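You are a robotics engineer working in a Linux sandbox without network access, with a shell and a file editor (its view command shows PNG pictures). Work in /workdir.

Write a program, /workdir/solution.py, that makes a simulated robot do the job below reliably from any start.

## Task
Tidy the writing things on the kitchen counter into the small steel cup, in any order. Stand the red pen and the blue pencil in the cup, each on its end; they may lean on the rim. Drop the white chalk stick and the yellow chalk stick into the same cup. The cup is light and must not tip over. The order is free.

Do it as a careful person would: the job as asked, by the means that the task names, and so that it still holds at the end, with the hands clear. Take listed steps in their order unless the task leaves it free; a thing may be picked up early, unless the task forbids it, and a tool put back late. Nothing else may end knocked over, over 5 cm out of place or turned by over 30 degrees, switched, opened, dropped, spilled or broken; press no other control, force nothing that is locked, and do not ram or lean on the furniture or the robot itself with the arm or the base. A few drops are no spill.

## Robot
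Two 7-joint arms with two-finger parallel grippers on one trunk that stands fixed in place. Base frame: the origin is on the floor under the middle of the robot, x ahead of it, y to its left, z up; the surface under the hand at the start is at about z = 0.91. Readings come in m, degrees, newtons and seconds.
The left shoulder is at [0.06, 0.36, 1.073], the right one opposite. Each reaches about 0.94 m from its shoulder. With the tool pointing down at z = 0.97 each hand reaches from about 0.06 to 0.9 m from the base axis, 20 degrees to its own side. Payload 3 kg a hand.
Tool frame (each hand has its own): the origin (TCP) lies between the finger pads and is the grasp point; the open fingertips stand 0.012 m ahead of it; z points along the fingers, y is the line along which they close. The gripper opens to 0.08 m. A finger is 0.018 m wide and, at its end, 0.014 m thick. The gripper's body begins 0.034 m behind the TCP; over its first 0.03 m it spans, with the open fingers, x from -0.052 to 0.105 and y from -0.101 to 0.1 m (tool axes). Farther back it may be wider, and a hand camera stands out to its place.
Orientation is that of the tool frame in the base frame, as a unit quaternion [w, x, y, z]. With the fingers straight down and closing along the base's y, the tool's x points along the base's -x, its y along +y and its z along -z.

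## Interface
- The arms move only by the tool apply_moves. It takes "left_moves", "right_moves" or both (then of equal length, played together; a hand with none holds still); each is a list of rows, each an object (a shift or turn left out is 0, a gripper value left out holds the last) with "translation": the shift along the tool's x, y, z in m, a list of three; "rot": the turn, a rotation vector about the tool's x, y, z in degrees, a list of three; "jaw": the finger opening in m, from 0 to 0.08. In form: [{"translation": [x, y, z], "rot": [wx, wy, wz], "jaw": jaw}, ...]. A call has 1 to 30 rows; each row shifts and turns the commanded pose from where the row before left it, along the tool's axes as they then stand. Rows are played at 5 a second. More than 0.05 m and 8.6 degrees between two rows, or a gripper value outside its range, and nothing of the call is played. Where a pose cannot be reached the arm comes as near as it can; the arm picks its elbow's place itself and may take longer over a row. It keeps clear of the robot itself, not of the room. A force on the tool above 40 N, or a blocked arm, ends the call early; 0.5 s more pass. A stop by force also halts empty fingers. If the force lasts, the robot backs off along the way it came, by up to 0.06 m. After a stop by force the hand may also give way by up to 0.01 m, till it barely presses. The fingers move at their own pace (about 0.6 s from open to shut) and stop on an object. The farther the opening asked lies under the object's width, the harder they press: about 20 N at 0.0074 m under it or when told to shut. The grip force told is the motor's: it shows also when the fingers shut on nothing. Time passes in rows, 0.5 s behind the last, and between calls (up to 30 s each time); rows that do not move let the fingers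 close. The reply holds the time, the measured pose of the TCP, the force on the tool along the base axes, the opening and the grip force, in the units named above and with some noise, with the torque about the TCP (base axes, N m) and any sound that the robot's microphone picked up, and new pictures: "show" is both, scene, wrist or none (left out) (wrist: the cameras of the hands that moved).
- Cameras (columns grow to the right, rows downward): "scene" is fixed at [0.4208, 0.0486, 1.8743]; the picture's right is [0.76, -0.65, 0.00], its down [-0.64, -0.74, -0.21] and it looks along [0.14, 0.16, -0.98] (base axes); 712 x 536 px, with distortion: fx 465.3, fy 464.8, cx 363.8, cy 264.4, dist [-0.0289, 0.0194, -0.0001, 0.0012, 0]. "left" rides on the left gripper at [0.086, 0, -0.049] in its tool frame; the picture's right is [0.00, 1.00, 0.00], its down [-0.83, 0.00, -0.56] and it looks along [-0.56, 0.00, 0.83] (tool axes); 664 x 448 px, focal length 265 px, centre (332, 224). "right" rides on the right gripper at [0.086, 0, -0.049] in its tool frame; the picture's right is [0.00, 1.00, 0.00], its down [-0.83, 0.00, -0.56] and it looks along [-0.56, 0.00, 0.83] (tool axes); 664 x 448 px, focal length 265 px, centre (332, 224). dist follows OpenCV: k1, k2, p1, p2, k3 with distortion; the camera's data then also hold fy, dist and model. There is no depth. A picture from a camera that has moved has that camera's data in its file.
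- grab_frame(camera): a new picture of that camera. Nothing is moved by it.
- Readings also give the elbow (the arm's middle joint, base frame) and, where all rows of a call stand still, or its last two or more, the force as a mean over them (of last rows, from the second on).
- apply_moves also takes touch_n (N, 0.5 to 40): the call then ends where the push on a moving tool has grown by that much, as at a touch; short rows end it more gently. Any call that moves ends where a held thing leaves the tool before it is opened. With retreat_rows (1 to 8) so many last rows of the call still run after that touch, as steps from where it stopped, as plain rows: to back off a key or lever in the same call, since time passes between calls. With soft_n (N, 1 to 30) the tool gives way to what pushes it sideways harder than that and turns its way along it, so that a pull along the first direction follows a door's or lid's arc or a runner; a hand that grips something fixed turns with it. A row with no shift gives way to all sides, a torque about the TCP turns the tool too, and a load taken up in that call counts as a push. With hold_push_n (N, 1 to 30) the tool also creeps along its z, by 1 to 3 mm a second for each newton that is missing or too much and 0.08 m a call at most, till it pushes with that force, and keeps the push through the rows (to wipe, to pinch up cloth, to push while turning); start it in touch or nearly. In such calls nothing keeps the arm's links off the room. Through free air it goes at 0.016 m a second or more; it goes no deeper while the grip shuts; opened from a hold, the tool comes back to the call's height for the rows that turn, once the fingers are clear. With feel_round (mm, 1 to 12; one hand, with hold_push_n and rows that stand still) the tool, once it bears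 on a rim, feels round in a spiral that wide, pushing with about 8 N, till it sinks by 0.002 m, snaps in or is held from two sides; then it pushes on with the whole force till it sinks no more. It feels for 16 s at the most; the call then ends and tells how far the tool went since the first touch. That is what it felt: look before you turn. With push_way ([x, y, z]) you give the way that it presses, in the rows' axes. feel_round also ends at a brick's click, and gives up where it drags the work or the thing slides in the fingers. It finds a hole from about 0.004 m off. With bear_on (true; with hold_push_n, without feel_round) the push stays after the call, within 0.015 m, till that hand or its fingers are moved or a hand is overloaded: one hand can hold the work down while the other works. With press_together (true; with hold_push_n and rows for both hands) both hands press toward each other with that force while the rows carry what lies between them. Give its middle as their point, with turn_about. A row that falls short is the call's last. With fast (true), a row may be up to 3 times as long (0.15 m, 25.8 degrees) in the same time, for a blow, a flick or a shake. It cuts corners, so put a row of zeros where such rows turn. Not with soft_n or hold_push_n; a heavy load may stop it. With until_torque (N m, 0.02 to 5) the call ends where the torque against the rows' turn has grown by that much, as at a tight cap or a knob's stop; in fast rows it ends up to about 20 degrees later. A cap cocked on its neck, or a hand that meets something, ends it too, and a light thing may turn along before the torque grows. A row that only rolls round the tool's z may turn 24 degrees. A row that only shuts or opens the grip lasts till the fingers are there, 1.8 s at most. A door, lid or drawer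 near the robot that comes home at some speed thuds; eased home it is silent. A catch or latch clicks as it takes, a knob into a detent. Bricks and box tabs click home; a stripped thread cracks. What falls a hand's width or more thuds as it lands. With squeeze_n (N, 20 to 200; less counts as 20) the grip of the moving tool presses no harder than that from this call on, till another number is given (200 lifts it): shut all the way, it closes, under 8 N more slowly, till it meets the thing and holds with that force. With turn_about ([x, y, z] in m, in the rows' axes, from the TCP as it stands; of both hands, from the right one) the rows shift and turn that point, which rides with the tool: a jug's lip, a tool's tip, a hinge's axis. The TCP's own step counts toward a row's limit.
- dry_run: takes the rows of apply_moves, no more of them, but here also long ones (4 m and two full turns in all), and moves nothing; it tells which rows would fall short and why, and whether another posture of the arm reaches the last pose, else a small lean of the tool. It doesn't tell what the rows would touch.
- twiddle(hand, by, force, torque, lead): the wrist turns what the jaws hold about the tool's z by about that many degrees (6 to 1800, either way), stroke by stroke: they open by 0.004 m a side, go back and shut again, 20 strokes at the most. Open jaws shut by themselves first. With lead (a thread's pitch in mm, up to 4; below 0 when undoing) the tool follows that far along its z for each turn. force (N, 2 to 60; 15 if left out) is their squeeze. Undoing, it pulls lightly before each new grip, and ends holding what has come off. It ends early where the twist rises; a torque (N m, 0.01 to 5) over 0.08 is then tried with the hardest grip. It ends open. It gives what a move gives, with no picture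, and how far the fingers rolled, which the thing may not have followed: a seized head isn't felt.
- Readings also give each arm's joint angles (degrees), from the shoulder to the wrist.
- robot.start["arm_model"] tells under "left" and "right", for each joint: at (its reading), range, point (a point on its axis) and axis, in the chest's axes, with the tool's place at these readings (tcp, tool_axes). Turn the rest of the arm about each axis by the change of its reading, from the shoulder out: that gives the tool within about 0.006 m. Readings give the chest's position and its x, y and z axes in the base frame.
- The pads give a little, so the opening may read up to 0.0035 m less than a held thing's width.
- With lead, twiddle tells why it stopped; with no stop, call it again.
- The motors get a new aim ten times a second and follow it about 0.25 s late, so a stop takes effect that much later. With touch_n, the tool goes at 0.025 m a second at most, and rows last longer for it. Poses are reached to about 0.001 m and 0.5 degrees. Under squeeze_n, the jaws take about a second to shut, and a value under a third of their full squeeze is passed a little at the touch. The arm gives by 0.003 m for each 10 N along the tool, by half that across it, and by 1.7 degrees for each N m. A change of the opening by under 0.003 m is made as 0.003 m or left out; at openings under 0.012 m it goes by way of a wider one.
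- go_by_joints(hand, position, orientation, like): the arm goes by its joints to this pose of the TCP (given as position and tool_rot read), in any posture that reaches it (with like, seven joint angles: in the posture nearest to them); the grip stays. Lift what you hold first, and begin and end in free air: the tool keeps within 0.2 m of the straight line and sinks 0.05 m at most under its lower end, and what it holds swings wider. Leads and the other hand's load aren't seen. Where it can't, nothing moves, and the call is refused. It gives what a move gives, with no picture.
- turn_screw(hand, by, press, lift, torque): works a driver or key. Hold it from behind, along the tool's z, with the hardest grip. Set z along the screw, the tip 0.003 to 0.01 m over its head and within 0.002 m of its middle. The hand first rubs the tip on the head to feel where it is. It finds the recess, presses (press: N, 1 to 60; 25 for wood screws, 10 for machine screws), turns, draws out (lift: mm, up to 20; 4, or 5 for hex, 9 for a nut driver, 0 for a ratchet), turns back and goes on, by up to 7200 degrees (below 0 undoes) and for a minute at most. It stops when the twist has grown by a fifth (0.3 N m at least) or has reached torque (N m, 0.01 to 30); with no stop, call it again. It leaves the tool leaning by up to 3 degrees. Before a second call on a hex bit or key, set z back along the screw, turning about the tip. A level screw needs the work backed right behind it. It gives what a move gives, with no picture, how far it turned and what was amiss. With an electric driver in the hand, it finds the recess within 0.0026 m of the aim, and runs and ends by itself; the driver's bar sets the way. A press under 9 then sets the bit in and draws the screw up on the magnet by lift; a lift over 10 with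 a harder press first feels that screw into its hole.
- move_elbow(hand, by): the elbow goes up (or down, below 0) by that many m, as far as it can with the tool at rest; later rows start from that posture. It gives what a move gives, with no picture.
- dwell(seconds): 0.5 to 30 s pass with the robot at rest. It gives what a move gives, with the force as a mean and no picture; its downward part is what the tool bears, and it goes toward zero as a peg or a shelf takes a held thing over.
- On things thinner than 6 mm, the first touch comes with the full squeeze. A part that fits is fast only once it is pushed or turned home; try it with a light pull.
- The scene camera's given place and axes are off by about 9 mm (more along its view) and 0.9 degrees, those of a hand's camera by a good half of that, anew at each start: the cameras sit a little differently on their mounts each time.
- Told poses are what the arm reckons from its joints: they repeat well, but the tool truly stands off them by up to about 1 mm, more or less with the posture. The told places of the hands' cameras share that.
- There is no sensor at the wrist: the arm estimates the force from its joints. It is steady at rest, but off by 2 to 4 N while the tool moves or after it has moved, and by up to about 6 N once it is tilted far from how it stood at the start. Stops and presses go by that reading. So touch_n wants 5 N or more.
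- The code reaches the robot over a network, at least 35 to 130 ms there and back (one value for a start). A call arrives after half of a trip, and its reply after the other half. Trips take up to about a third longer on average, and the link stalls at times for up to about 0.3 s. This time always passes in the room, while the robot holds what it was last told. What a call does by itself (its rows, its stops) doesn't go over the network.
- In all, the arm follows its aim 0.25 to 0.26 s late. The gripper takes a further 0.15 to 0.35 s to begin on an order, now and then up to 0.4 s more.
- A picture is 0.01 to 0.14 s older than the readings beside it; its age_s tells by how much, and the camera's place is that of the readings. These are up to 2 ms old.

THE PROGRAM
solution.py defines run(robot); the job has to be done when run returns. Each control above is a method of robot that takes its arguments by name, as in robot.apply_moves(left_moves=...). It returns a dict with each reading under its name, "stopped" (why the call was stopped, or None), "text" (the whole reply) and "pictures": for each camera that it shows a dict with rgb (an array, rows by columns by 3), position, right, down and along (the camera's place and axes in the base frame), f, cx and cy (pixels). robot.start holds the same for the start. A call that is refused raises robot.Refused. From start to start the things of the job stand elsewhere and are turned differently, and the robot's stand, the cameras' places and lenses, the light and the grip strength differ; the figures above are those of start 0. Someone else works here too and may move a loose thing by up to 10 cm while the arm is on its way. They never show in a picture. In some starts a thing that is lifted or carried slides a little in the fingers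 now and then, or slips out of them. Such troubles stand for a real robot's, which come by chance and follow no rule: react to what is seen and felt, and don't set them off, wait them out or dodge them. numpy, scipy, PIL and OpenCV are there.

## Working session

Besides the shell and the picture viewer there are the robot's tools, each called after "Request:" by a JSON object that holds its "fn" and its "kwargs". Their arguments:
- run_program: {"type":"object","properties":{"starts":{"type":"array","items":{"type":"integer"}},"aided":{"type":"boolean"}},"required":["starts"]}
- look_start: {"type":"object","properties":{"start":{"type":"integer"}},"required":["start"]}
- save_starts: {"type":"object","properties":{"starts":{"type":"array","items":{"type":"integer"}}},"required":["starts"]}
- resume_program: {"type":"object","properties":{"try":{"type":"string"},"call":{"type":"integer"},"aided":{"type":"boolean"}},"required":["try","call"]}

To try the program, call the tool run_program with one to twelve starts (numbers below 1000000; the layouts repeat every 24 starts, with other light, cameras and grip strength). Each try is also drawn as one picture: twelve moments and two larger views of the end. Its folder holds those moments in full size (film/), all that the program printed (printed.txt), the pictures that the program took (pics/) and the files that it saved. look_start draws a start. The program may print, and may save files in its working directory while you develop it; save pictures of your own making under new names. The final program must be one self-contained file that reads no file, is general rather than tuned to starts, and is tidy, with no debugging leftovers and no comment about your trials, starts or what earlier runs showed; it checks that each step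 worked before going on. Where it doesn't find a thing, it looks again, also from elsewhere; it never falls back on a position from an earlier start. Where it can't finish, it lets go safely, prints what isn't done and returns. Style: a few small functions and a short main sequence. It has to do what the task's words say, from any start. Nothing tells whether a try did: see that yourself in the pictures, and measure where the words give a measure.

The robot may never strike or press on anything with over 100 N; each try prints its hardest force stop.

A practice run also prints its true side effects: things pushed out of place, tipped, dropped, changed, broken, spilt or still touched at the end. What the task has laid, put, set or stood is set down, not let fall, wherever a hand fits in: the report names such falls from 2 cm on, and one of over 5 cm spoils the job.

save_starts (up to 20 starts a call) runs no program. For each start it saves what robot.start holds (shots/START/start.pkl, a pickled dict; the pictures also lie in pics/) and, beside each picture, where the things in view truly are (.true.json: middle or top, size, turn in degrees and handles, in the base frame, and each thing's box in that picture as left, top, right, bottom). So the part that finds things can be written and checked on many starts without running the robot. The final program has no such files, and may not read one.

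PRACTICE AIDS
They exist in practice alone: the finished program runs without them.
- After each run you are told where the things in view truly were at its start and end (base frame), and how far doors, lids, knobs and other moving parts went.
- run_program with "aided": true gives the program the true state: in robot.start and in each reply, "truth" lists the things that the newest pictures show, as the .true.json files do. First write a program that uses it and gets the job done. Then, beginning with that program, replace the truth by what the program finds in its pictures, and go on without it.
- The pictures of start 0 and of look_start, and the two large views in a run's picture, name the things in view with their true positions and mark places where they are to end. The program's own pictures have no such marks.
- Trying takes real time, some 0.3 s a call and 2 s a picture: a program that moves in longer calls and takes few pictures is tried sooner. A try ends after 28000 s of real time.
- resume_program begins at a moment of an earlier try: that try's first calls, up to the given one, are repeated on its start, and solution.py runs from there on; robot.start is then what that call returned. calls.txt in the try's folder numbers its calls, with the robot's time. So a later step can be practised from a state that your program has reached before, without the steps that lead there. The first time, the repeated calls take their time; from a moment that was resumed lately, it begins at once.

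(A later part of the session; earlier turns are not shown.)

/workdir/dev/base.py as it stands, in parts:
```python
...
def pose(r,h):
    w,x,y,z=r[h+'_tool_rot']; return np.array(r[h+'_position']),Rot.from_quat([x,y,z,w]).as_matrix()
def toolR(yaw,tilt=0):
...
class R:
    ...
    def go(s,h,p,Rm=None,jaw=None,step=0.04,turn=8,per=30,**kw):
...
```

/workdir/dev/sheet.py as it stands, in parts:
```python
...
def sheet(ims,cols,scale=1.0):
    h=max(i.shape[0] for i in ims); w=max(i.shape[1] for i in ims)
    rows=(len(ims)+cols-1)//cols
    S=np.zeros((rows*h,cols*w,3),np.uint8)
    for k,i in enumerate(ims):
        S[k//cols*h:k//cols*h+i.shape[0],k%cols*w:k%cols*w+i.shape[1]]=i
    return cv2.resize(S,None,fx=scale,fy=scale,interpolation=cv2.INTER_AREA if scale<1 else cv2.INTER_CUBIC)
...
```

View /workdir/dev/v/a.png

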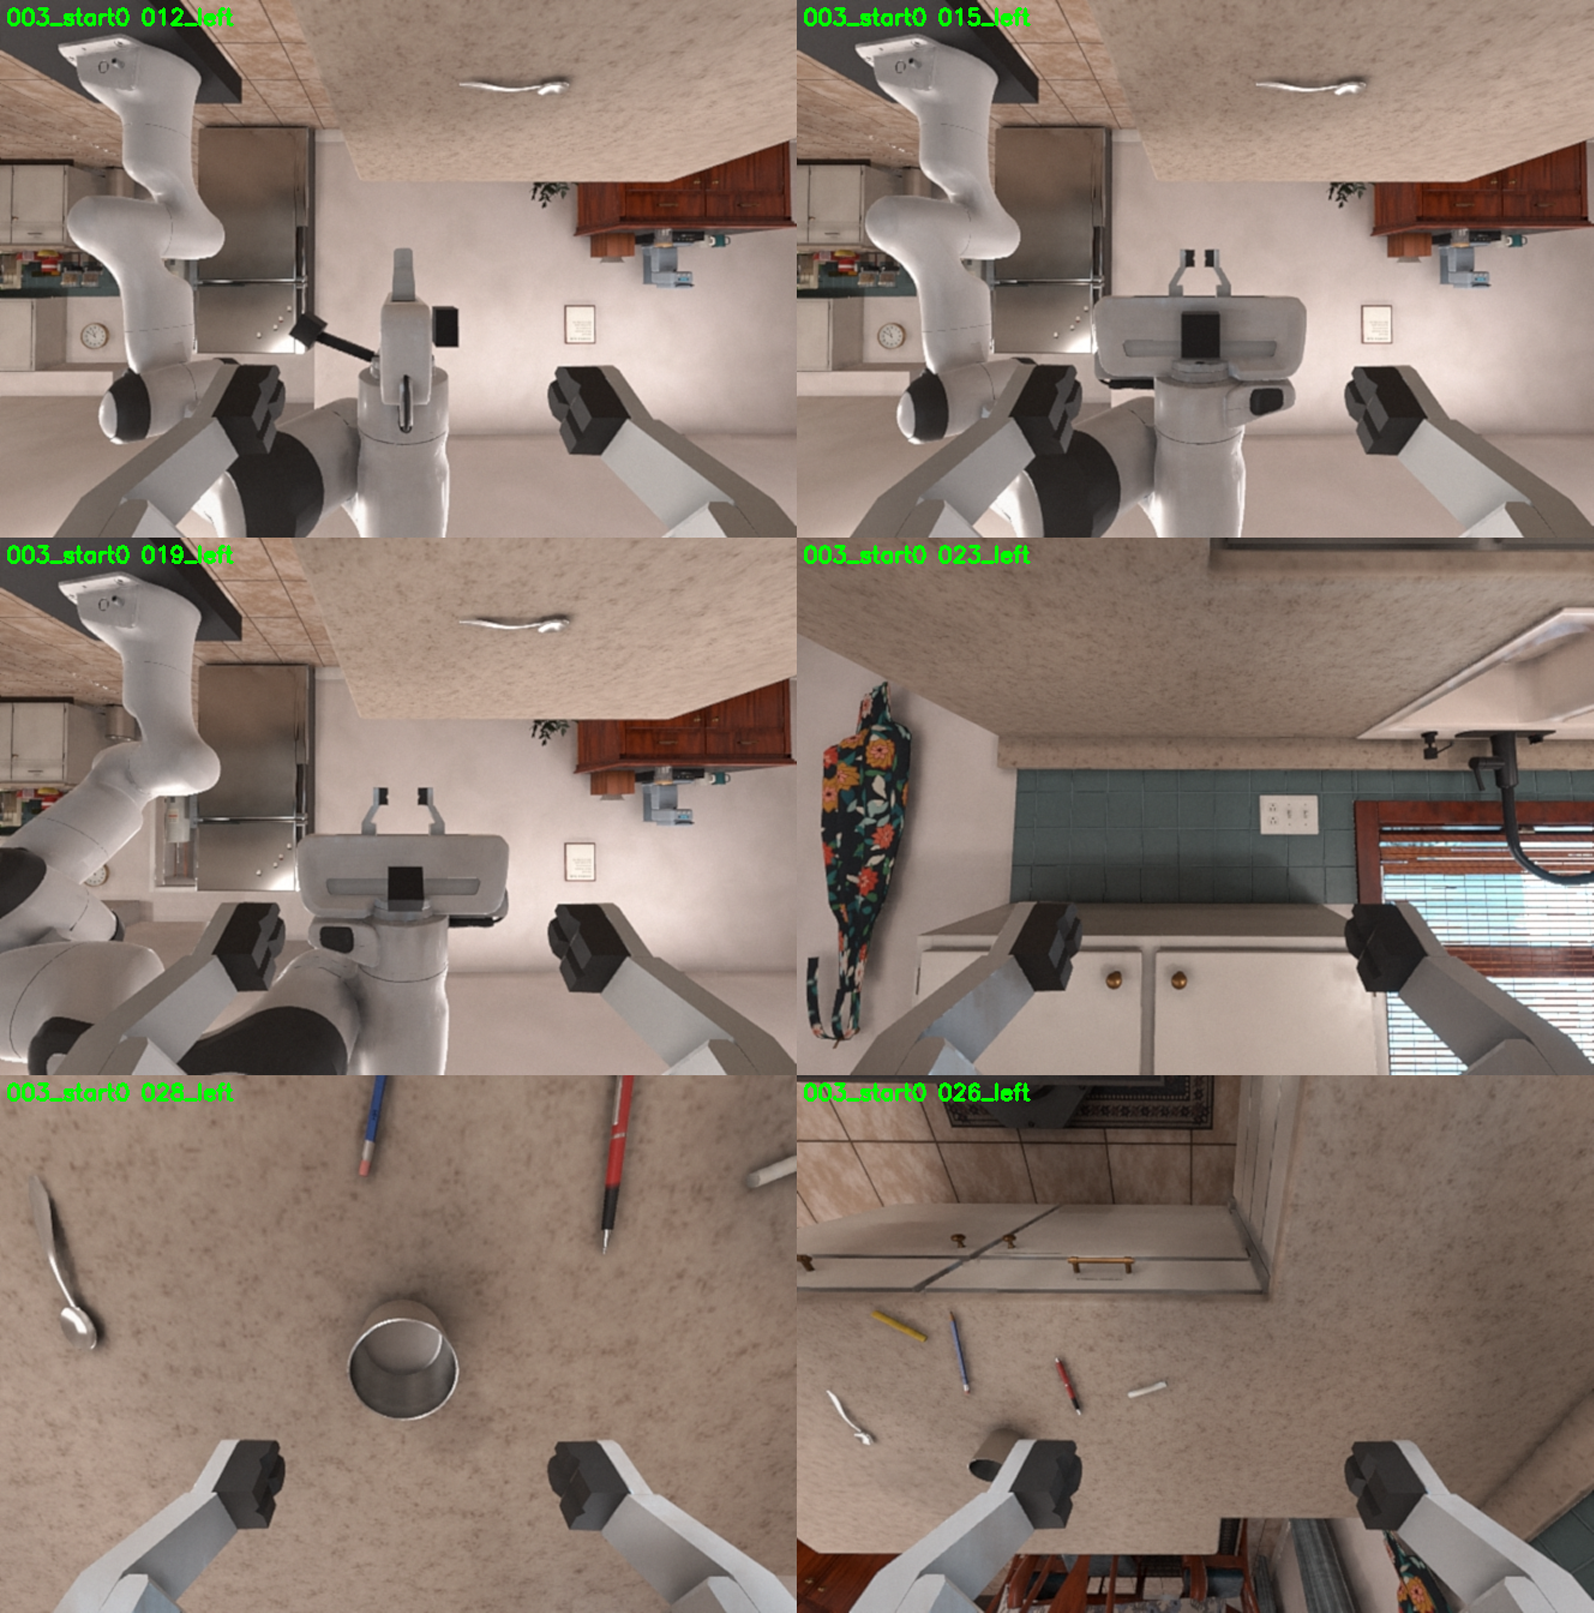

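```bash
cd /workdir; cat > dev/cam.py <<'E'
import json,cv2,numpy as np
def load(path):
    p=json.load(open(path[:-4]+'.json')); p={k:(np.array(v) if isinstance(v,list) else v) for k,v in p.items()}
    p['rgb']=cv2.imread(path)[...,::-1].copy(); return p
def project(p,X):
    d=np.asarray(X,float)-p['position']; z=np.maximum(d@p['along'],1e-3); x=d@p['right']/z; y=d@p['down']/z
    if 'dist' in p:
        k1,k2,p1,p2,k3=p['dist']; r2=x*x+y*y; g=1+k1*r2+k2*r2*r2+k3*r2**3
        x,y=x*g+2*p1*x*y+p2*(r2+2*x*x),y*g+p1*(r2+2*y*y)+2*p2*x*y
    return np.stack([p['f']*x+p['cx'],p.get('fy',p['f'])*y+p['cy']],-1)
def plane(p,o,a,b,ra,rb,res,grid=0.02):
    A,B=np.meshgrid(np.arange(*ra,res),np.arange(*rb,res))
    uv=project(p,np.array(o)+A[...,None]*np.array(a)+B[...,None]*np.array(b)).astype(np.float32)
    im=cv2.remap(p['rgb'],uv[...,0],uv[...,1],cv2.INTER_CUBIC)[...,::-1].copy()
    if grid:
        for v in np.arange(np.ceil(ra[0]/grid)*grid,ra[1],grid):
            c=int(round((v-ra[0])/res)); cv2.line(im,(c,0),(c,im.shape[0]),(0,200,0),1); cv2.putText(im,f'{v*1000:.0f}',(c+2,12),0,0.4,(0,255,255),1)
        for v in np.arange(np.ceil(rb[0]/grid)*grid,rb[1],grid):
            c=int(round((v-rb[0])/res)); cv2.line(im,(0,c),(im.shape[1],c),(0,200,0),1); cv2.putText(im,f'{v*1000:.0f}',(2,c-2),0,0.4,(0,255,255),1)
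    return im
E
python3 - <<'E'
import sys; sys.path.insert(0,'dev')
from cam import *; from sheet import sheet
P='runs/003_start0/pics/'
a=plane(load(P+'012_left.png'),[0.55,-0.03,1.15],[-1,0,0],[0,0,-1],(-0.13,0.13),(-0.2,0.03),0.0004)
b=plane(load(P+'015_left.png'),[0.55,-0.03,1.15],[-1,0,0],[0,0,-1],(-0.13,0.13),(-0.2,0.03),0.0004)
p=load(P+'028_left.png')
c=plane(p,[0.761,0.159,0.985],[1,0,0],[0,1,0],(-0.065,0.065),(-0.055,0.055),0.0002,0.01)
d=plane(p,[0.761,0.159,0.914],[1,0,0],[0,1,0],(-0.065,0.065),(-0.055,0.055),0.0002,0.01)
cv2.imwrite('dev/v/a.png',sheet([a,b,c,d],2))
E
```

```text
(no output)
```

View /workdir/dev/v/a.png

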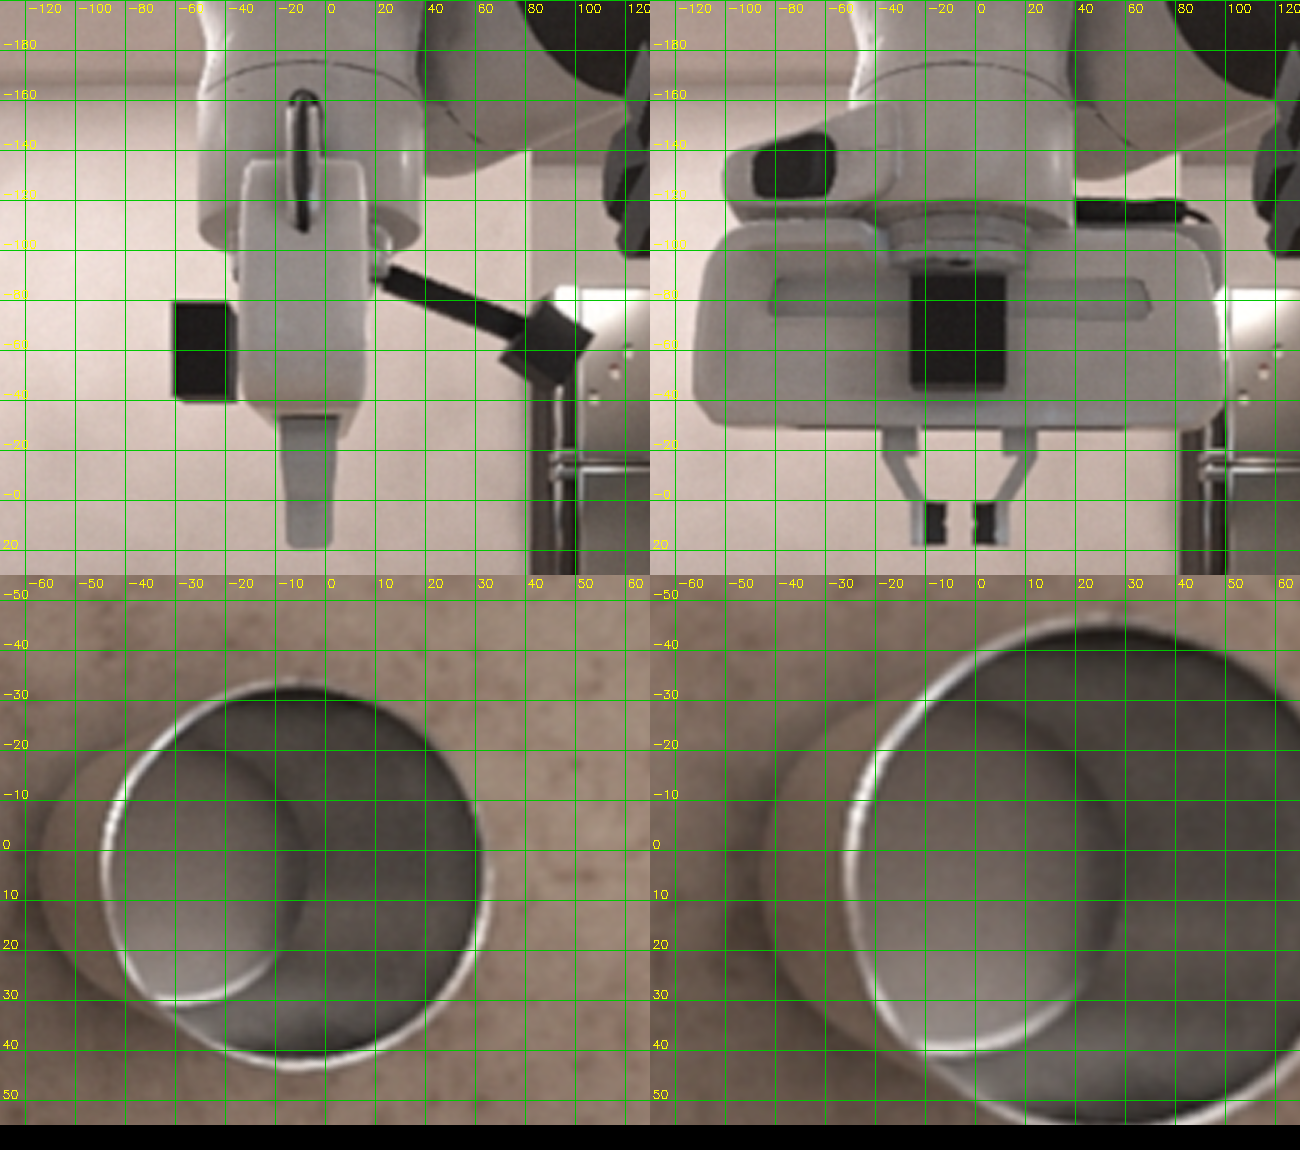

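```bash
cd /workdir; cat > dev/kin0.py <<'E'
import numpy as np,pickle,json,sys
from scipy.spatial.transform import Rotation as Rot
def forward(m,q):
    q=np.atleast_2d(q); R=np.tile(np.eye(3),(len(q),1,1)); p=np.tile([0,0,1.073],(len(q),1)); P=[];A=[]
    for i,(pt,ax) in enumerate(zip(np.array(m['point']),np.array(m['axis']))):
        P.append(p+R@pt);A.append(R@ax)
        R=R@Rot.from_rotvec(np.radians(q[:,i]-m['at'][i])[:,None]*ax).as_matrix(); p=P[-1]-R@pt
    return p+R@m['tcp'],R@np.transpose(m['tool_axes']),np.stack(P,1),np.stack(A,1)
if __name__=='__main__':
    d=pickle.load(open('shots/0/start.pkl','rb'))
    for r in pickle.load(open('runs/003_start0/log.pkl','rb')):
        for h in('left','right'):
            p,R,P,A=forward(d['arm_model'][h],r[h+'_joint angles'])
            print(h,np.round((p[0]-r[h+'_position'])*1000,1),np.round(P[0,3]-r[h+'_elbow'],3),end=' | ')
        print()
E
python3 dev/kin0.py; python3 -c "import mujoco; print(mujoco.__version__)"; python3 - <<'E'
import json,glob
# which chalk is which colour, and the layouts as one table
import pickle,sys,numpy as np
sys.path.insert(0,'/workdir/dev')
from cam import *
L={}
for s in range(24):
    th={}
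    d=pickle.load(open(f'/workdir/shots/{s}/start.pkl','rb'))
    for k in (s,s+24):
      if k<40:
        for c in ['scene','right','left']:
            for t in json.load(open(f'/workdir/shots/{k}/pics/000_{c}.true.json'))['things']:
                if 'centre' in t: th[(t['name'],tuple(np.round(t['centre'],2)))]=t
    out={}; ch=[]
    for t in th.values():
        n=t['name']
        if n=='chalk stick':
            best=0
            for c,p in d['pictures'].items():
                u,v=project(p,t['centre']).astype(int)
                if 4<u<p['rgb'].shape[1]-4 and 4<v<p['rgb'].shape[0]-4:
                    w=p['rgb'][v-4:v+5,u-4:u+5].astype(float); best=max(best,((w[...,1]-w[...,2])/(w[...,1]+10)).max())
            ch.append((best,t))
        elif n in('pen','pencil','teaspoon'): out[n]=(t['centre'][:2],t['yaw']+(90 if n=='teaspoon' else 0))
        elif n=='grounds cup': out['cup']=(t['centre'][:2],0)
    ch.sort(key=lambda a:a[0]); assert len(ch)==2,(s,ch)
    out['white chalk']=(ch[0][1]['centre'][:2],ch[0][1]['yaw']+90); out['yellow chalk']=(ch[1][1]['centre'][:2],ch[1][1]['yaw']+90)
    print(s,round(ch[0][0],2),round(ch[1][0],2),end='; ')
    L[s]=out
pickle.dump(L,open('/workdir/dev/layouts.pkl','wb'))
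E
```

```text
left [0.4 0.2 0.2] [0.001 0.    0.   ] | right [ 0.4 -0.3  0.1] [-0.  0. -0.] | 
left [ 0.1 -0.4  0.6] [-0. -0.  0.] | right [0.4 0.4 0.5] [ 0.    -0.001 -0.   ] | 
left [-0.2  0.1  0.2] [-0.  0. -0.] | right [ 0.4 -0.5  0.4] [-0.001 -0.    -0.   ] | 
left [ 0.1  0.3 -0.6] [ 0.  0. -0.] | right [ 0.6 -0.3  0.4] [-0.001 -0.    -0.   ] | 
left [ 0.2  0.5 -0.3] [ 0.  0. -0.] | right [ 0.1 -0.1 -0.3] [ 0.  0. -0.] | 
left [-0.1  0.1 -0.4] [ 0.  0. -0.] | right [-0.   0.1 -0.3] [ 0.     0.    -0.001] | 
left [-0.1  0.1 -0.3] [ 0.  0. -0.] | right [0.3 0.4 0.2] [-0. -0.  0.] | 
left [ 0.   0.1 -0.4] [ 0.  0. -0.] | right [ 0.2 -0.2 -0. ] [-0.  0.  0.] | 
left [ 0.1  0.1 -0.3] [ 0.  0. -0.] | right [-0.2 -0.6 -0.1] [ 0.001 -0.001 -0.   ] | 
left [ 0.   0.7 -0.7] [0. 0. 0.] | right [ 0.1 -0.6 -0.3] [ 0. -0. -0.] | 
left [0.5 0.2 0.1] [-0. -0.  0.] | right [ 0.1 -0.5 -0.2] [ 0.  0. -0.] | 
left [ 0.4 -0.1  0.3] [ 0.001 -0.     0.   ] | right [ 0.1 -0.1 -0.1] [ 0.    -0.001 -0.   ] | 
left [-0.   0.   0.3] [-0.  0.  0.] | right [-0.1 -0.1 -0.1] [ 0.    -0.001 -0.   ] | 
left [0.  0.1 0.6] [ 0.  0. -0.] | right [0.1 0.  0.1] [-0. -0. -0.] | 
left [-0.   0.1  0.3] [0. 0. 0.] | right [-0.3  0.1 -0. ] [-0.  0.  0.] | 
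left [-0.2 -0.3 -0.5] [ 0. -0. -0.] | right [-0.1 -0.5 -0.4] [-0.    -0.     0.001] | 
left [-0.3 -0.2  0.6] [-0.    -0.001 -0.   ] | right [-0.2 -0.5 -0.4] [-0.    -0.     0.001] | 
left [0.  0.4 0.6] [ 0. -0.  0.] | right [-0.2 -0.4 -0.4] [-0.    -0.     0.001] | 
3.10.0
0 0.13 0.61; 1 0.12 0.59; 2 0.2 0.64; 3 0.12 0.61; 4 0.18 0.64; 5 0.18 0.62; 6 0.13 0.59; 7 0.1 0.62; 8 0.12 0.62; 9 0.18 0.72; 10 0.18 0.62; 11 0.15 0.62; 12 0.15 0.65; 13 0.13 0.62; 14 0.13 0.63; 15 0.12 0.61; 16 0.12 0.63; 17 0.13 0.62; 18 0.14 0.62; 19 0.14 0.6; 20 0.15 0.62; 21 0.12 0.55; 22 0.18 0.62; 23 0.14 0.61; 
```

```bash
cd /workdir; mkdir -p dev/parts; cat > dev/parts/a_head.py <<'E'
"""Tidy a pen, a pencil and two chalk sticks into a steel cup.

Each stick is gripped near one end with the hand tilted, swung nearly upright,
lowered into the cup and let go. Lengths are in metres, angles in degrees.
"""
from collections import namedtuple
from itertools import product

import cv2
import numpy as np
from scipy.optimize import least_squares
from scipy.spatial import cKDTree
from scipy.spatial.transform import Rotation

COUNTER = 0.91
FLOOR_Z, RIM_Z, RIM_RADIUS = COUNTER + 0.004, COUNTER + 0.075, 0.038
UP = np.array([0.0, 0.0, 1.0])

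# hold: from the end that goes in first (the foot) to the grip; stands: on the cup's floor
Stick = namedtuple("Stick", "name length radius hold stands")
STICKS = [
    Stick("blue pencil", 0.172, 0.004, 0.105, True),
    Stick("red pen", 0.142, 0.005, 0.105, True),
    Stick("white chalk", 0.075, 0.005, 0.060, False),
    Stick("yellow chalk", 0.075, 0.005, 0.060, False),
]
E
cat > dev/parts/b_geom.py <<'E'


# ---------------------------------------------------------------- geometry

def turn(axis, angle):
    """Rotation matrices about unit axes."""
    return Rotation.from_rotvec(np.radians(angle)[..., None] * np.asarray(axis)).as_matrix()


def level(heading):
    """Level unit vectors with the given headings."""
    angle = np.radians(heading)
    return np.stack([np.cos(angle), np.sin(angle), 0 * angle], -1)


def heading_of(vector):
    return np.degrees(np.arctan2(vector[..., 1], vector[..., 0]))


def tool_axes(heading, tilt):
    """Tool pointing down, its camera on the heading's side, its fingers tilted that way."""
    return turn(UP, heading) @ turn([0, -1, 0], tilt) @ np.diag([1.0, -1.0, -1.0])


def angle_between(a, b):
    return np.degrees(Rotation.from_matrix(a @ np.swapaxes(b, -1, -2)).magnitude())


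def beads(a, b, radius, count):
    """Spheres (x, y, z, radius) in a row from a to b."""
    return np.c_[np.linspace(a, b, count), np.full(count, radius)]


BODY = np.vstack(
    [beads([0, -0.085, z], [0, 0.085, z], 0.023, 9) for z in (-0.056, -0.09)]
    + [beads([-0.04, -0.008, -0.057], [-0.04, 0.008, -0.057], 0.015, 2),
       beads([0.03, 0, -0.095], [0.07, 0, -0.075], 0.012, 3), [[0.094, 0, -0.06, 0.024]],
       beads([0, 0, -0.13], [0, 0, -0.28], 0.052, 4), beads([0, -0.07, -0.13], [0, 0.07, -0.13], 0.035, 2)])


def fingers(opening):
    """Spheres that fill the two fingers, in the tool frame."""
    return np.array([(x, side * (opening / 2 + y), z, radius) for side in (-1, 1) for x in (-0.003, 0.003)
                     for y, z, radius in ((0.007, 0.006, 0.008), (0.012, -0.008, 0.009), (0.018, -0.024, 0.011))])


def placed(spheres, position, axes):
    """Spheres of the tool frame at each of many poses."""
    centres = position[:, None] + spheres[:, :3] @ np.swapaxes(axes, 1, 2)
    return np.dstack([centres, np.broadcast_to(spheres[:, 3], centres.shape[:2])])


def over_counter(spheres):
    return (spheres[..., 2] - spheres[..., 3]).min(-1) - COUNTER


class Obstacles:
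    """The cup and the sticks (pairs of ends) that have to be kept clear of."""

    def __init__(self, cup, sticks):
        wall = [cup + RIM_RADIUS * level(np.arange(0, 360, 6)) + UP * z for z in np.linspace(COUNTER, RIM_Z, 16)]
        self.wall = cKDTree(np.vstack(wall))
        self.sticks = cKDTree(np.vstack([np.linspace(a, b, 40) for a, b in sticks] + [np.zeros((1, 3))]))

    def gap(self, spheres):
        """Free distance round each set of spheres."""
        wall, sticks = (tree.query(spheres[..., :3], distance_upper_bound=0.12)[0] for tree in (self.wall, self.sticks))
        return np.minimum((np.minimum(wall - 0.001, sticks - 0.005) - spheres[..., 3]).min(-1), 0.04)


class Kinematics:
    """One arm's joints; every method takes many poses at once."""

    def __init__(self, model, chest):
        self.model = {key: np.array(value) for key, value in model.items()}
        self.chest = np.array(chest)
        self.shoulder = self.chest + self.model["point"][1]
        self.low, self.high = self.model["range"].T + [[12], [-12]]
        self.low[3] = 40  # a straighter elbow can flip over and lock

    def forward(self, joints):
        """Tool positions and axes, and the joints' points and axes."""
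        axes, origin, points, hinges = np.eye(3)[None].repeat(len(joints), 0), self.chest, [], []
        for point, hinge, angle in zip(self.model["point"], self.model["axis"], (joints - self.model["at"]).T):
            points.append(origin + axes @ point)
            hinges.append(axes @ hinge)
            axes = axes @ turn(hinge, angle)
            origin = points[-1] - axes @ point
        return origin + axes @ self.model["tcp"], axes @ self.model["tool_axes"].T, np.stack(points, 1), np.stack(hinges, 1)

    def inverse(self, position, axes, joints):
        """Joint angles near the given ones that reach the poses, and whether they do."""
        joints = np.broadcast_to(joints, (len(position), 7))
        for step in range(30):
            at, at_axes, points, hinges = self.forward(joints)
            error = np.hstack([position - at, 0.2 * Rotation.from_matrix(axes @ np.swapaxes(at_axes, 1, 2)).as_rotvec()])
            jacobian = np.dstack([np.cross(hinges, at[:, None] - points), 0.2 * hinges])
            ease = 0.004 * (step < 22) * (np.clip(joints, self.low + 15, self.high - 15) - joints)
            rest = error - np.einsum("nj,njk->nk", ease, jacobian)
            normal = np.swapaxes(jacobian, 1, 2) @ jacobian + 1e-4 * np.eye(6)
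            change = ease + (jacobian @ np.linalg.solve(normal, rest[..., None]))[..., 0]
            change /= np.maximum(1, np.abs(change).max(1, keepdims=True) / 0.4)
            joints = np.clip(joints + np.degrees(change), self.low, self.high)
        return joints, np.linalg.norm(error, axis=1) < 0.001

    def posture(self, position, axes):
        """Elbow-up joint angles that reach the poses, and whether they do."""
        joints = np.tile([0.0, 30, 0, 90, 0, 70, 0], (len(position), 1))
        joints[:, 0] = heading_of(position - 0.2 * axes[..., 2] - self.shoulder) * self.model["axis"][0, 2]
        _, at_axes, _, hinges = self.forward(joints)
        roll = (heading_of(axes[..., 1]) - heading_of(at_axes[..., 1])) * np.sign(hinges[:, 6, 2])
        middle = self.model["range"][6].mean()
        joints[:, 6] = (roll - middle + 180) % 360 - 180 + middle
        return self.inverse(position, axes, joints)

    def links(self, joints):
        """Spheres round the elbow, the forearm and the wrist."""
        _, _, points, hinges = self.forward(joints)
        elbow, wrist, across = points[:, 3], points[:, 5], 0.06 * hinges[:, 5]
        centres = [elbow + share * (wrist - elbow) for share in (0, 0.25, 0.5, 0.75, 1)] + [wrist + across, wrist - across]
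        return np.dstack([np.stack(centres, 1), np.full((len(joints), 7), 0.065)])

    def strain(self, joints):
        """Grows as the joints come near their limits and the elbow swings out."""
        near = np.maximum(0, 25 - np.minimum(joints - self.low, self.high - joints)) / 25
        return (near ** 2).sum(1) + (joints[:, 2] / 90) ** 2
E
cat > dev/parts/c_plan.py <<'E'


# ---------------------------------------------------------------- planning

Grip = namedtuple("Grip", "cost position axes opening joints held choice")
Placing = namedtuple("Placing", "cost position axes entry joints")
APPROACH = 0.05  # height from which the hand comes straight down on a stick
RELEASE = 0.024  # opening that lets a stick go


def held_beads(stick, held):
    foot, along = held
    return beads(foot - along * stick.radius, foot - along * stick.length, stick.radius, 16)


def arm_cost(arm, path, axes, joints, obstacles):
    """Cost for the arm itself of passing the positions in path; infinite where it cannot."""
    cost = 0
    for position in path:
        joints, reached = arm.posture(position, axes) if joints is None else arm.inverse(position, axes, joints)
        links = arm.links(joints)
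        free = np.minimum(obstacles.gap(links), over_counter(links)) > 0.012
        cost = np.maximum(cost, np.where(reached & free, arm.strain(joints), np.inf))
    return cost, joints


def plan_grips(arm, stick, ends, obstacles, choices):
    """The possible grips among choices of (end, tilt, skew), best first."""
    end, tilt, skew = np.array(choices, float).T
    along = level(heading_of(ends[1] - ends[0]) + 180 * end)
    point = ends.mean(0) + along * (stick.length / 2 - stick.hold)
    axes = tool_axes(heading_of(along) + skew, tilt)
    position = point - 0.006 * axes[..., 2]
    position[:, 2] = COUNTER + 0.0008 + 0.012 * np.cos(np.radians(tilt)) + 0.009 * np.abs(np.sin(np.radians(tilt)))
    opening = 0.016 + (2 * stick.radius + 0.018 * np.abs(np.sin(np.radians(skew)))) / np.cos(np.radians(skew))
    along = level(heading_of(along) + skew)  # the closing fingers turn a skew stick into line
    foot, along = (np.einsum("nij,ni->nj", axes, vector) for vector in (point + along * stick.hold - position, along))
    cost, joints = arm_cost(arm, [position, position + APPROACH * UP], axes, None, obstacles)
    grips = []
    for i in np.flatnonzero(np.isfinite(cost)):
        way = position[i] + np.linspace(0, APPROACH, 5)[:, None] * UP, axes[[i] * 5]
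        held = foot[i], along[i]
        gap = obstacles.gap(placed(np.vstack([BODY, fingers(opening[i]), held_beads(stick, held)]), *way)).min()
        if gap > 0.002 and over_counter(placed(BODY, *way)).min() > 0.006:
            total = cost[i] + (skew[i] / 25) ** 2 + ((tilt[i] - 35) / 20) ** 2 + 200 * max(0, 0.015 - gap)
            grips.append(Grip(total, position[i], axes[i], opening[i], joints[i], held, choices[i]))
    return sorted(grips, key=lambda grip: grip.cost)


def plan_placing(arm, stick, held, cup, obstacles):
    """The best way to lower the held stick into the cup, leaning away from the hand, or None."""
    foot, along = held
    shifts = np.vstack([np.zeros(3), 0.009 * level(np.arange(0, 360, 90)), 0.016 * level(np.arange(45, 360, 45))])
    leans, heights = ((12, 20), (0.005,)) if stick.stands else ((0, 15), (0.025, 0.04, 0.055))
    swing, side, lean, height, shift = np.array(list(product(
        range(-80, 81, 20), (-50, 0, 50), leans, heights, range(len(shifts))))).T
    facing = heading_of(cup - arm.shoulder) + swing
    upright = tool_axes(facing + 180, np.full(len(facing), -np.degrees(np.arctan2(along[0], along[2]))))
    axes = turn(level(facing + side + 90), lean) @ upright
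    rise = -(axes @ along) / np.cos(np.radians(lean))[:, None]
    depth = RIM_Z - FLOOR_Z - height
    middle = cup + shifts[shift.astype(int)] + UP * (RIM_Z - depth / 2)[:, None]
    position = middle - rise * depth[:, None] / 2 - axes @ foot
    entry = position + rise * (depth + 0.02)[:, None]
    way = [position + share * (entry - position) for share in (0, 0.3, 0.6, 1)]
    hand = np.vstack([BODY, fingers(RELEASE)])
    hand_gap = np.min([obstacles.gap(placed(hand, at, axes)) for at in way + [position - 0.03 * axes[..., 2]]], 0)
    stick_gap = np.min([obstacles.gap(placed(held_beads(stick, held), at, axes)) for at in (way[0], way[3])], 0)
    cost = (200 * np.maximum(0, 0.015 - hand_gap) + 200 * np.maximum(0, 0.013 - stick_gap) + 30 * height
            + (swing / 80) ** 2 + 0.2 * (side / 50) ** 2 + stick.stands * (1 - level(facing + side)[:, 0] - lean / 40))
    free = (hand_gap > 0.003) & (stick_gap > 0.002) & (over_counter(placed(BODY, position, axes)) > 0.015)
    best = np.flatnonzero(free)[np.argsort(cost[free])][:300]
    if not len(best):
        return None
    extra, joints = arm_cost(arm, [position[best], entry[best]], axes[best], None, obstacles)
    total = cost[best] + extra
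    i = best[total.argmin()]
    return Placing(total.min(), position[i], axes[i], entry[i], joints[total.argmin()]) if np.isfinite(total.min()) else None
E
cat > dev/t_plan.py <<'E'
import pickle,time,sys
for f in('a_head','b_geom','c_plan'): exec(open(f'dev/parts/{f}.py').read())
d=pickle.load(open('shots/0/start.pkl','rb')); L=pickle.load(open('dev/layouts.pkl','rb'))
arms={h:Kinematics(d['arm_model'][h],d['chest position']) for h in('left','right')}
key={'blue pencil':'pencil','red pen':'pen','white chalk':'white chalk','yellow chalk':'yellow chalk'}
np.set_printoptions(precision=3,suppress=True,linewidth=200)
for s in map(int,sys.argv[1:]) if sys.argv[1:] else range(24):
    lay=L[s]; cup=np.r_[lay['cup'][0],0]; standing=[]
    ends={st.name:np.r_[lay[key[st.name]][0],COUNTER+st.radius]+np.outer([-.5,.5],level(lay[key[st.name]][1]))*st.length for st in STICKS}
    for st in STICKS:
        t=time.time(); e=ends.pop(st.name); ob=Obstacles(cup,standing+list(ends.values())); res=[]; anyg=[]
        for h,arm in arms.items():
            gs=plan_grips(arm,st,e,ob,list(product((0,1),(40,35,25),(0,-20,20,-40,40))))
            anyg+=gs[:1]
            if gs:
                pl=plan_placing(arm,st,gs[0].held,cup,ob)
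                if pl: res.append((gs[0].cost+pl.cost,h,gs[0],pl))
        if not res: print(s,st.name,'NO DIRECT',[g.choice for g in anyg]); continue
        c,h,g,pl=min(res,key=lambda r:r[0])
        u=-(pl.axes@g.held[1]); f=pl.position+pl.axes@g.held[0]
        print(s,st.name[:6],h[0],g.choice,f'{g.cost:.1f}',g.joints.round().astype(int),f'| {pl.cost:.1f}',pl.joints.round().astype(int),'az',int(heading_of(u)),'lean',round(np.degrees(np.arccos(min(1,u[2])))),(1000*(f-cup-UP*FLOOR_Z)).round(),f'{time.time()-t:.1f}s')
        if st.stands:
            a=level(heading_of(u)); f=f-0.005*a; f[2]=FLOOR_Z+.003; r=cup+a*0.033+UP*RIM_Z; standing.append((f,f+(r-f)/np.linalg.norm(r-f)*st.length))
E
python3 dev/t_plan.py
```

```text
0 blue p l (0, 35, 0) 0.0 [20 28  2 92  4 95  8] | -0.3 [16 24  0 93  0 28  0] az -15 lean 20 [-12.   3.   5.] 0.4s
0 red pe l (1, 35, 0) 0.0 [  1  36   1  78   4 100   7] | 0.9 [  8  24   8  92  17  33 -33] az -35 lean 20 [-10.  23.   5.] 0.4s
0 white  l (1, 35, 0) 0.0 [ 12  19 -11 109 -30  70 -51] | 1.2 [ 17  18   0 110  -1  11   1] az -15 lean 15 [-20.   1.  40.] 0.5s
0 yellow l (1, 35, 0) 0.0 [  9   8  11 124  35  65  51] | 1.2 [ 17  18   0 110  -1  11   1] az -15 lean 15 [-20.   1.  40.] 1.0s
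1 blue p r (0, 35, 0) 0.0 [-6 34  2 83  6 98 11] | -0.2 [ 43  -5  -6 130 -29  24  42] az 17 lean 20 [-11.   5.   5.] 0.4s
1 red pe l (0, 35, 0) 0.0 [ 74  34 -14  88 -31  61 -75] | 0.4 [ 55   2 -12 118 -37  38  67] az -1 lean 20 [-12. -16.   5.] 0.4s
1 white  r (1, 35, 0) 0.0 [ 6 32  9 88 24 82 48] | 1.3 [  36  -12    5  142  106   14 -115] az -109 lean 0 [-16.   0.  40.] 0.6s
1 yellow r (0, 35, 0) 0.0 [  2   3   1 128   5  84   7] | 1.3 [  36  -12    5  142  106   14 -115] az -98 lean 0 [-16.   0.  40.] 1.0s
2 blue p l (0, 35, 0) 0.0 [ 63  22 -13 106 -32  66 -60] | -0.3 [ 13  -2   0 128  -1  19   2] az -12 lean 20 [-12.  -6.   5.] 0.4s
2 red pe l (0, 40, 0) 0.3 [-25  31  19  99  42  35  93] | 0.0 [ 13  -6  -2 135   3  14  -4] az -12 lean 12 [-7. 18.  5.] 0.2s
2 white  l (1, 35, 0) 0.0 [ -4  33  -5  84 -13  94 -26] | 1.3 [ 16  -5  -7 137 -50  14  61] az 7 lean 15 [-15.  11.  40.] 0.5s
2 yellow l (1, 35, -40) 2.7 [ 33  54 -13  55 -26  73 -83] | 1.3 [ 16  -5  -7 137 -50  14  61] az 7 lean 15 [-15.  11.  40.] 0.5s
3 blue p r (1, 35, 0) 0.0 [-17  21  13 108  33  65  59] | -0.1 [28 43  8 65 16 31 -8] az -12 lean 20 [-12.   3.   5.] 0.4s
3 red pe l (0, 35, 0) 0.0 [ 19  43 -15  78 -28  48 -99] | 0.9 [  9  19   8  99  19  31 -35] az -37 lean 20 [-10.  23.   5.] 0.2s
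3 white  l (0, 35, 0) 0.0 [ -7  15  10 114  29  72  47] | 1.2 [ 20  16  -1 114  -2  10   3] az -17 lean 15 [-15. -10.  40.] 1.0s
3 yellow r (0, 35, 0) 0.0 [ 44  23  -7 101 -18  85 -32] | 1.2 [37 39  0 78  0 24  0] az 37 lean 15 [-15. -14.  40.] 1.0s
4 blue p r (0, 35, 0) 0.0 [ 24  36  -5  80 -15  95 -30] | -0.0 [25 46  0 60  0 31  0] az 25 lean 12 [-15.  -3.   5.] 0.4s
4 red pe l (1, 35, 0) 0.0 [-7 29 11 94 28 74 56] | 1.2 [20 44  5 66  9 23 -5] az 25 lean 12 [ -6. -19.   5.] 0.4s
4 white  l (1, 35, 0) 0.0 [ 60  27 -18 103 -36  40 -91] | 1.2 [25 43  0 70  0 27  1] az -24 lean 15 [-20.   2.  40.] 1.0s
4 yellow r (0, 40, 20) 0.9 [-10  31  20  99  41  37  90] | 1.2 [25 47  0 61  0 37 -1] az 25 lean 15 [-15. -13.  40.] 0.5s
5 blue p r (0, 35, 0) 0.0 [ 12   9 -11 123 -33  68 -48] | -0.2 [ 42  41  -6  64 -12  43  27] az 17 lean 20 [-11.  -4.   5.] 0.2s
5 red pe l (0, 35, 0) 0.0 [  42   38  -14   90  -20   23 -135] | 0.8 [ 26  13  -8 108 -20  27  34] az 0 lean 20 [-23.  11.   5.] 0.4s
5 white  r (0, 35, 0) 0.0 [ 20  19   1 106   4  90   6] | 1.2 [37 31  0 90  0 19  0] az 37 lean 15 [-15. -14.  40.] 0.9s
5 yellow l (1, 35, 0) 0.0 [ 60  25 -19 107 -38  37 -92] | 1.2 [ 22  12  -2 120  -3   8   4] az -19 lean 15 [-15. -10.  40.] 1.0s
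6 blue p l (1, 35, 0) 0.0 [21 37  5 78 13 96 26] | -0.3 [ 34  34  -7  76 -13  38  28] az -9 lean 20 [-12.  11.   5.] 0.5s
6 red pe l (1, 35, 0) 0.0 [ 19  23 -10 102 -25  78 -45] | 0.3 [ 35  37  -7  70 -13  40  29] az -9 lean 20 [-12. -14.   5.] 0.3s
6 white  l (0, 35, 0) 0.0 [ 28  23  -1 100  -3  92  -6] | 1.2 [29 27  0 97  0 16 -1] az -29 lean 15 [-15.  13.  40.] 1.0s
6 yellow l (0, 40, 0) 0.3 [-1 31 17 98 43 33 95] | 1.2 [29 28  0 93  0 24 -1] az -29 lean 15 [-15.  13.  40.] 0.5s
7 blue p r (1, 35, 0) 0.0 [  46   32  -18   99  -29   25 -118] | -0.1 [45 44  8 63 15 32 -8] az 4 lean 20 [-12.  -1.   5.] 0.4s
7 red pe l (0, 25, 0) 0.8 [ -1  54   4  47   8 101  26] | 1.1 [  5 -15   1 143  55  15 -66] az -23 lean 20 [-11.  21.   5.] 0.3s
7 white  l (1, 35, 0) 0.0 [-32  11  14 123  40  56  62] | 1.5 [  18  -21   -8  150  107    9 -117] az -115 lean 0 [-11. -11.  40.] 0.5s
7 yellow r (1, 35, 0) 0.0 [  57   26  -12  111  -15   10 -153] | 1.2 [54 39  0 76  0 24  0] az 54 lean 15 [-14. -15.  40.] 1.0s
8 blue p r (0, 40, 20) 0.9 [-11  31  20  99  42  36  91] | 0.1 [23 42  5 67 10 29 -5] az -21 lean 12 [-16.   3.   5.] 0.2s
8 red pe l (1, 35, 0) 0.0 [ 3 36  5 79 14 95 29] | 0.8 [21 44  0 61  1 41 -1] az -22 lean 20 [-11.  21.   5.] 0.4s
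8 white  r (1, 35, 0) 0.0 [ 48  30 -12  92 -28  73 -59] | 1.2 [29 44  0 69  0 27  1] az 28 lean 15 [-20.  -2.  40.] 1.0s
8 yellow r (0, 35, 0) 0.0 [ -2  24  11 101  28  73  53] | 1.2 [29 44  0 69  0 27  1] az 28 lean 15 [-20.  -2.  40.] 1.0s
9 blue p l (0, 35, 0) 0.1 [  60   25  -20  111  -30   16 -124] | -0.3 [20 34  0 77  0 34  0] az -19 lean 20 [-11.   4.   5.] 0.4s
9 red pe l (1, 35, 0) 0.0 [ -3  19   5 107  15  86  25] | 0.8 [ 26  33  -7  77 -14  38  30] az 0 lean 20 [-23. -11.   5.] 0.4s
9 white  l (1, 35, 0) 0.0 [ 42  39  -2  74  -6 101 -13] | 1.2 [19 27  0 98  1 16 -1] az -19 lean 15 [-15.  13.  40.] 1.0s
9 yellow r (1, 40, 0) 0.2 [ 0 44 17 76 34 53 89] | 1.2 [34 40 -1 82 -1  9  3] az -58 lean 0 [-11.  11.  40.] 0.5s
10 blue p r (0, 35, 0) 0.0 [ 33   3  -7 129 -25  75 -34] | -0.2 [ 40  15  -8 105 -19  28  34] az 14 lean 20 [-12. -12.   5.] 0.4s
10 red pe r (0, 35, 20) 0.7 [ 58  51 -14  63 -26  57 -98] | 0.4 [ 50  11 -16 113 -36  19  51] az 14 lean 12 [-18.  10.   5.] 0.4s
10 white  l (1, 35, 0) 0.0 [ 65  28 -12  97 -30  69 -60] | 1.2 [ 32   7  -1 126  -2   7   3] az -30 lean 15 [-20.   2.  40.] 0.9s
10 yellow r (0, 35, 0) 0.0 [ 16  37  -6  79 -16  94 -32] | 1.2 [ 36  11  -1 121  -2   8   2] az 34 lean 15 [-19.  -2.  40.] 0.5s
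11 blue p r (0, 35, 0) 0.0 [  2  11   6 118  20  80  30] | -0.3 [16 25  0 92  0 29  0] az 15 lean 20 [-12.  -3.   5.] 0.4s
11 red pe r (1, 35, 0) 0.1 [  68   23  -21  114  -31   14 -125] | 0.9 [  8  24   8  91  17  33 -33] az 35 lean 20 [-10. -23.   5.] 0.4s
11 white  l (1, 35, 0) 0.0 [ 8 43  8 69 21 92 47] | 1.2 [36 48  0 62  0 30  0] az -36 lean 15 [-15.  14.  40.] 1.0s
11 yellow r (1, 35, 0) 0.0 [ -3  18  -4 107 -12  87 -20] | 1.2 [ 16  19   0 109  -1  12   1] az 15 lean 15 [-20.  -1.  40.] 0.5s
12 blue p r (0, 35, 0) 0.0 [ 27  28  -5  93 -13  91 -23] | -0.3 [22 34  0 77  0 34  0] az 21 lean 20 [-11.  -4.   5.] 0.4s
12 red pe l (0, 35, 0) 0.0 [ 7 28 12 96 29 70 60] | 1.0 [30 37  0 75  0 25  0] az -30 lean 12 [-17.  15.   5.] 0.5s
12 white  r (0, 35, 0) 0.1 [ -7  28  17 100  36  45  87] | 1.2 [21 26  0 98  1 16 -1] az 21 lean 15 [-15. -13.  40.] 0.5s
12 yellow r (1, 35, 0) 0.0 [ 20   8  -3 121 -11  84 -16] | 1.2 [21 26  0 98  1 16 -1] az 21 lean 15 [-15. -13.  40.] 1.0s
13 blue p r (1, 35, 0) 0.1 [  -5   17  -14  125  -14    3 -158] | -0.3 [15 24  0 93  0 28  0] az 15 lean 20 [-12.  -3.   5.] 0.2s
13 red pe l (1, 35, 0) 0.0 [ 5 45 12 70 27 76 69] | 1.3 [37 49  0 56  0 33  0] az -37 lean 12 [-17.  16.   5.] 0.4s
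13 white  r (1, 35, 0) 0.1 [  65   18  -23  124  -27    7 -136] | 1.3 [ 16  18   0 110  -1  11   1] az 15 lean 15 [-20.  -1.  40.] 1.0s
13 yellow r (0, 35, 0) 0.0 [ 46  31  -9  89 -23  83 -46] | 1.3 [ 16  18   0 110  -1  11   1] az 15 lean 15 [-20.  -1.  40.] 1.0s
14 blue p r (0, 35, 0) 0.0 [ 32  41  -7  73 -20  91 -44] | -0.2 [ 53  16  -8 104 -19  29  33] az 26 lean 20 [-11. -14.   5.] 0.4s
14 red pe l (1, 25, -20) 1.6 [ 25  56  -4  44  -8 102 -27] | 0.5 [ 16 -18   5 143  91  25 -95] az 5 lean 12 [-18.  11.   5.] 0.3s
14 white  l (1, 35, 0) 0.0 [-16   0  12 136  43  56  57] | 1.4 [ 25 -13  -2 145 -52  15  65] az -4 lean 15 [-15. -11.  40.] 0.5s
14 yellow r (0, 35, 0) 0.0 [ 75  18 -13 111 -34  64 -59] | 1.2 [ 49  13  -1 119  -2   9   3] az 46 lean 15 [-19.  -3.  40.] 1.0s
15 blue p r (1, 35, 0) 0.0 [  0  19   9 107  22  80  38] | -0.3 [20 29  0 84  0 31  0] az 19 lean 20 [-11.  -4.   5.] 0.4s
15 red pe l (1, 40, 0) 0.2 [-17  21  21 114  51  28  88] | 1.0 [33 42  0 65  0 35  0] az -33 lean 12 [-17.  15.   5.] 0.2s
15 white  r (0, 35, 0) 0.0 [ 26  44   1  64   1 106   3] | 1.3 [ 20  23   0 103  -1  14   1] az 19 lean 15 [-20.  -1.  40.] 1.0s
15 yellow l (0, 35, 0) 0.0 [ 47  35 -12  85 -28  72 -65] | 1.4 [34 41  0 73 -1 25  1] az -33 lean 15 [-19.   2.  40.] 1.0s
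16 blue p r (1, 35, 0) 0.0 [-33  20   5 105  15  86  25] | -0.3 [  0  16   0 104   0  25   0] az 0 lean 20 [-21.  -0.   5.] 0.2s
16 red pe r (1, 40, 0) 0.2 [ 26  24  21 109  47  32  88] | 1.0 [-1 19  0 97  1 33 -2] az 0 lean 20 [-12. -16.   5.] 0.4s
16 white  r (1, 35, 20) 0.7 [ 34  51 -13  60 -27  65 -88] | 1.4 [  0  13   0 118   0   9   0] az 0 lean 15 [-20.  -0.  40.] 0.9s
16 yellow r (1, 35, 0) 0.0 [ 30  31  -8  88 -20  87 -40] | 1.4 [  0  13   0 118   0   9   0] az 0 lean 15 [-20.  -0.  40.] 0.8s
17 blue p r (0, 35, 0) 0.0 [ -3  -5   9 140  36  66  45] | -0.1 [ 56  27  -7  87 -15  34  31] az 29 lean 20 [-10.   3.   5.] 0.4s
17 red pe l (1, 25, 0) 0.3 [22 48  2 58  6 98 19] | 0.8 [ 13 -16   5 142  93  22 -95] az 11 lean 12 [ -7. -17.   5.] 0.4s
17 white chalk NO DIRECT []
17 yellow r (1, 35, 0) 0.0 [ 42  20  -3 104  -8  90 -13] | 1.2 [ 49  20   0 109   0  12   0] az 49 lean 15 [-14. -14.  40.] 0.9s
18 blue p l (1, 35, 0) 0.0 [ 58  33 -16  92 -33  52 -83] | 0.1 [29 46  6 63 10 24 -5] az 15 lean 12 [-16.  -2.   5.] 0.4s
18 red pe r (1, 35, 0) 0.0 [ 56  41 -14  77 -29  65 -78] | 0.8 [16 29  0 84  1 31 -2] az 17 lean 20 [-11. -20.   5.] 0.4s
18 white  r (1, 35, 0) 0.0 [35 39  6 75 16 95 33] | 1.2 [ 18  24   0 102   0  14   1] az 17 lean 15 [-20.  -1.  40.] 0.9s
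18 yellow r (1, 35, 0) 0.0 [  9  11   3 117   9  86  14] | 1.2 [ 18  24   0 102   0  14   1] az 17 lean 15 [-20.  -1.  40.] 0.9s
19 blue p r (0, 35, 0) 0.0 [  3  43  -2  67  -5 104 -11] | -0.1 [10 42  0 67  0 28  0] az 9 lean 12 [-16.  -1.   5.] 0.2s
19 red pe r (1, 35, 0) 0.1 [  47   23  -20  114  -29   14 -127] | 1.1 [ 9 44  1 63  1 30 -2] az 9 lean 12 [ -7. -17.   5.] 0.4s
19 white chalk NO DIRECT [(0, 40, -40)]
19 yellow r (0, 35, 0) 0.0 [  34   32   -4  101   -4   12 -171] | 1.2 [10 42  0 73  0 26  0] az 9 lean 15 [-20.  -1.  40.] 0.9s
20 blue p l (0, 35, 0) 0.0 [  49   41   -1   86   -1   18 -177] | -0.3 [13 25  0 92  0 29  0] az -13 lean 20 [-12.   3.   5.] 0.4s
20 red pe l (1, 35, 0) 0.2 [  10   13   -3  131   -3    0 -176] | 0.8 [  5  24   8  91  17  33 -33] az -33 lean 20 [-10.  23.   5.] 0.4s
20 white  r (0, 35, 0) 0.0 [ 46  40 -16  83 -30  47 -96] | 1.2 [39 46 -1 74 -1  5  2] az -62 lean 0 [-16.   0.  40.] 0.9s
20 yellow l (1, 35, 0) 0.0 [18 44 13 72 28 66 80] | 1.2 [ 14  19   0 110   0  12   1] az -13 lean 15 [-20.   1.  40.] 0.9s
21 blue p r (0, 35, 0) 0.0 [ 41  15  -5 112 -16  84 -25] | -0.1 [22 46  0 61  0 30  0] az 22 lean 12 [-16.  -3.   5.] 0.4s
21 red pe r (0, 35, 0) 0.2 [ 65  50  -4  55 -10 108 -22] | 1.0 [21 47  0 59  1 31 -2] az 22 lean 12 [ -7. -19.   5.] 0.4s
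21 white  l (1, 35, 0) 0.0 [  8  11  10 119  29  72  44] | 1.3 [28 46 -1 74 -1  5  3] az 155 lean 0 [-11. -11.  40.] 0.9s
21 yellow r (0, 35, 0) 0.0 [ 47  15  -2 112  -5  88  -8] | 1.2 [23 44  0 68  0 28  1] az 22 lean 15 [-20.  -2.  40.] 0.9s
22 blue p r (0, 35, 0) 0.1 [ 49  51 -10  57 -23  90 -59] | -0.3 [ 33  42  -6  63 -12  43  28] az 8 lean 20 [-21.  -2.   5.] 0.4s
22 red pe r (0, 35, 0) 0.0 [  59   32   -9  100  -12   14 -156] | 0.9 [27 42  0 64  1 39 -1] az 28 lean 20 [-11. -22.   5.] 0.4s
22 white  l (1, 35, 0) 0.0 [ 51  43 -15  76 -29  51 -96] | 1.4 [26 29  0 94 -1 17  1] az -24 lean 15 [-20.   2.  40.] 0.9s
22 yellow r (1, 35, 0) 0.0 [  32   27  -15  109  -19   12 -144] | 1.3 [28 33  0 87  0 20 -1] az 28 lean 15 [-15. -13.  40.] 0.9s
23 blue p r (0, 35, 0) 0.0 [  -2   21   -7  119   -7    5 -167] | -0.1 [ 9 40  0 71  0 26  0] az 8 lean 12 [-7. -1.  5.] 0.2s
23 red pe r (1, 40, 0) 0.1 [ 20  27  21 105  44  38  85] | 1.1 [  2  43   8  63  14  40 -31] az 28 lean 12 [ -6. -19.   5.] 0.4s
23 white  r (1, 25, 20) 1.0 [ 7 45  9 69 20 65 89] | 1.2 [11 38 -1 84 -1  8  2] az 8 lean 15 [-15.  11.  40.] 1.0s
23 yellow r (1, 40, 0) 0.1 [-22  20  22 115  51  33  83] | 1.2 [ 9 39  0 75  0 31  0] az 8 lean 15 [-20.  -1.  40.] 0.5s
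```

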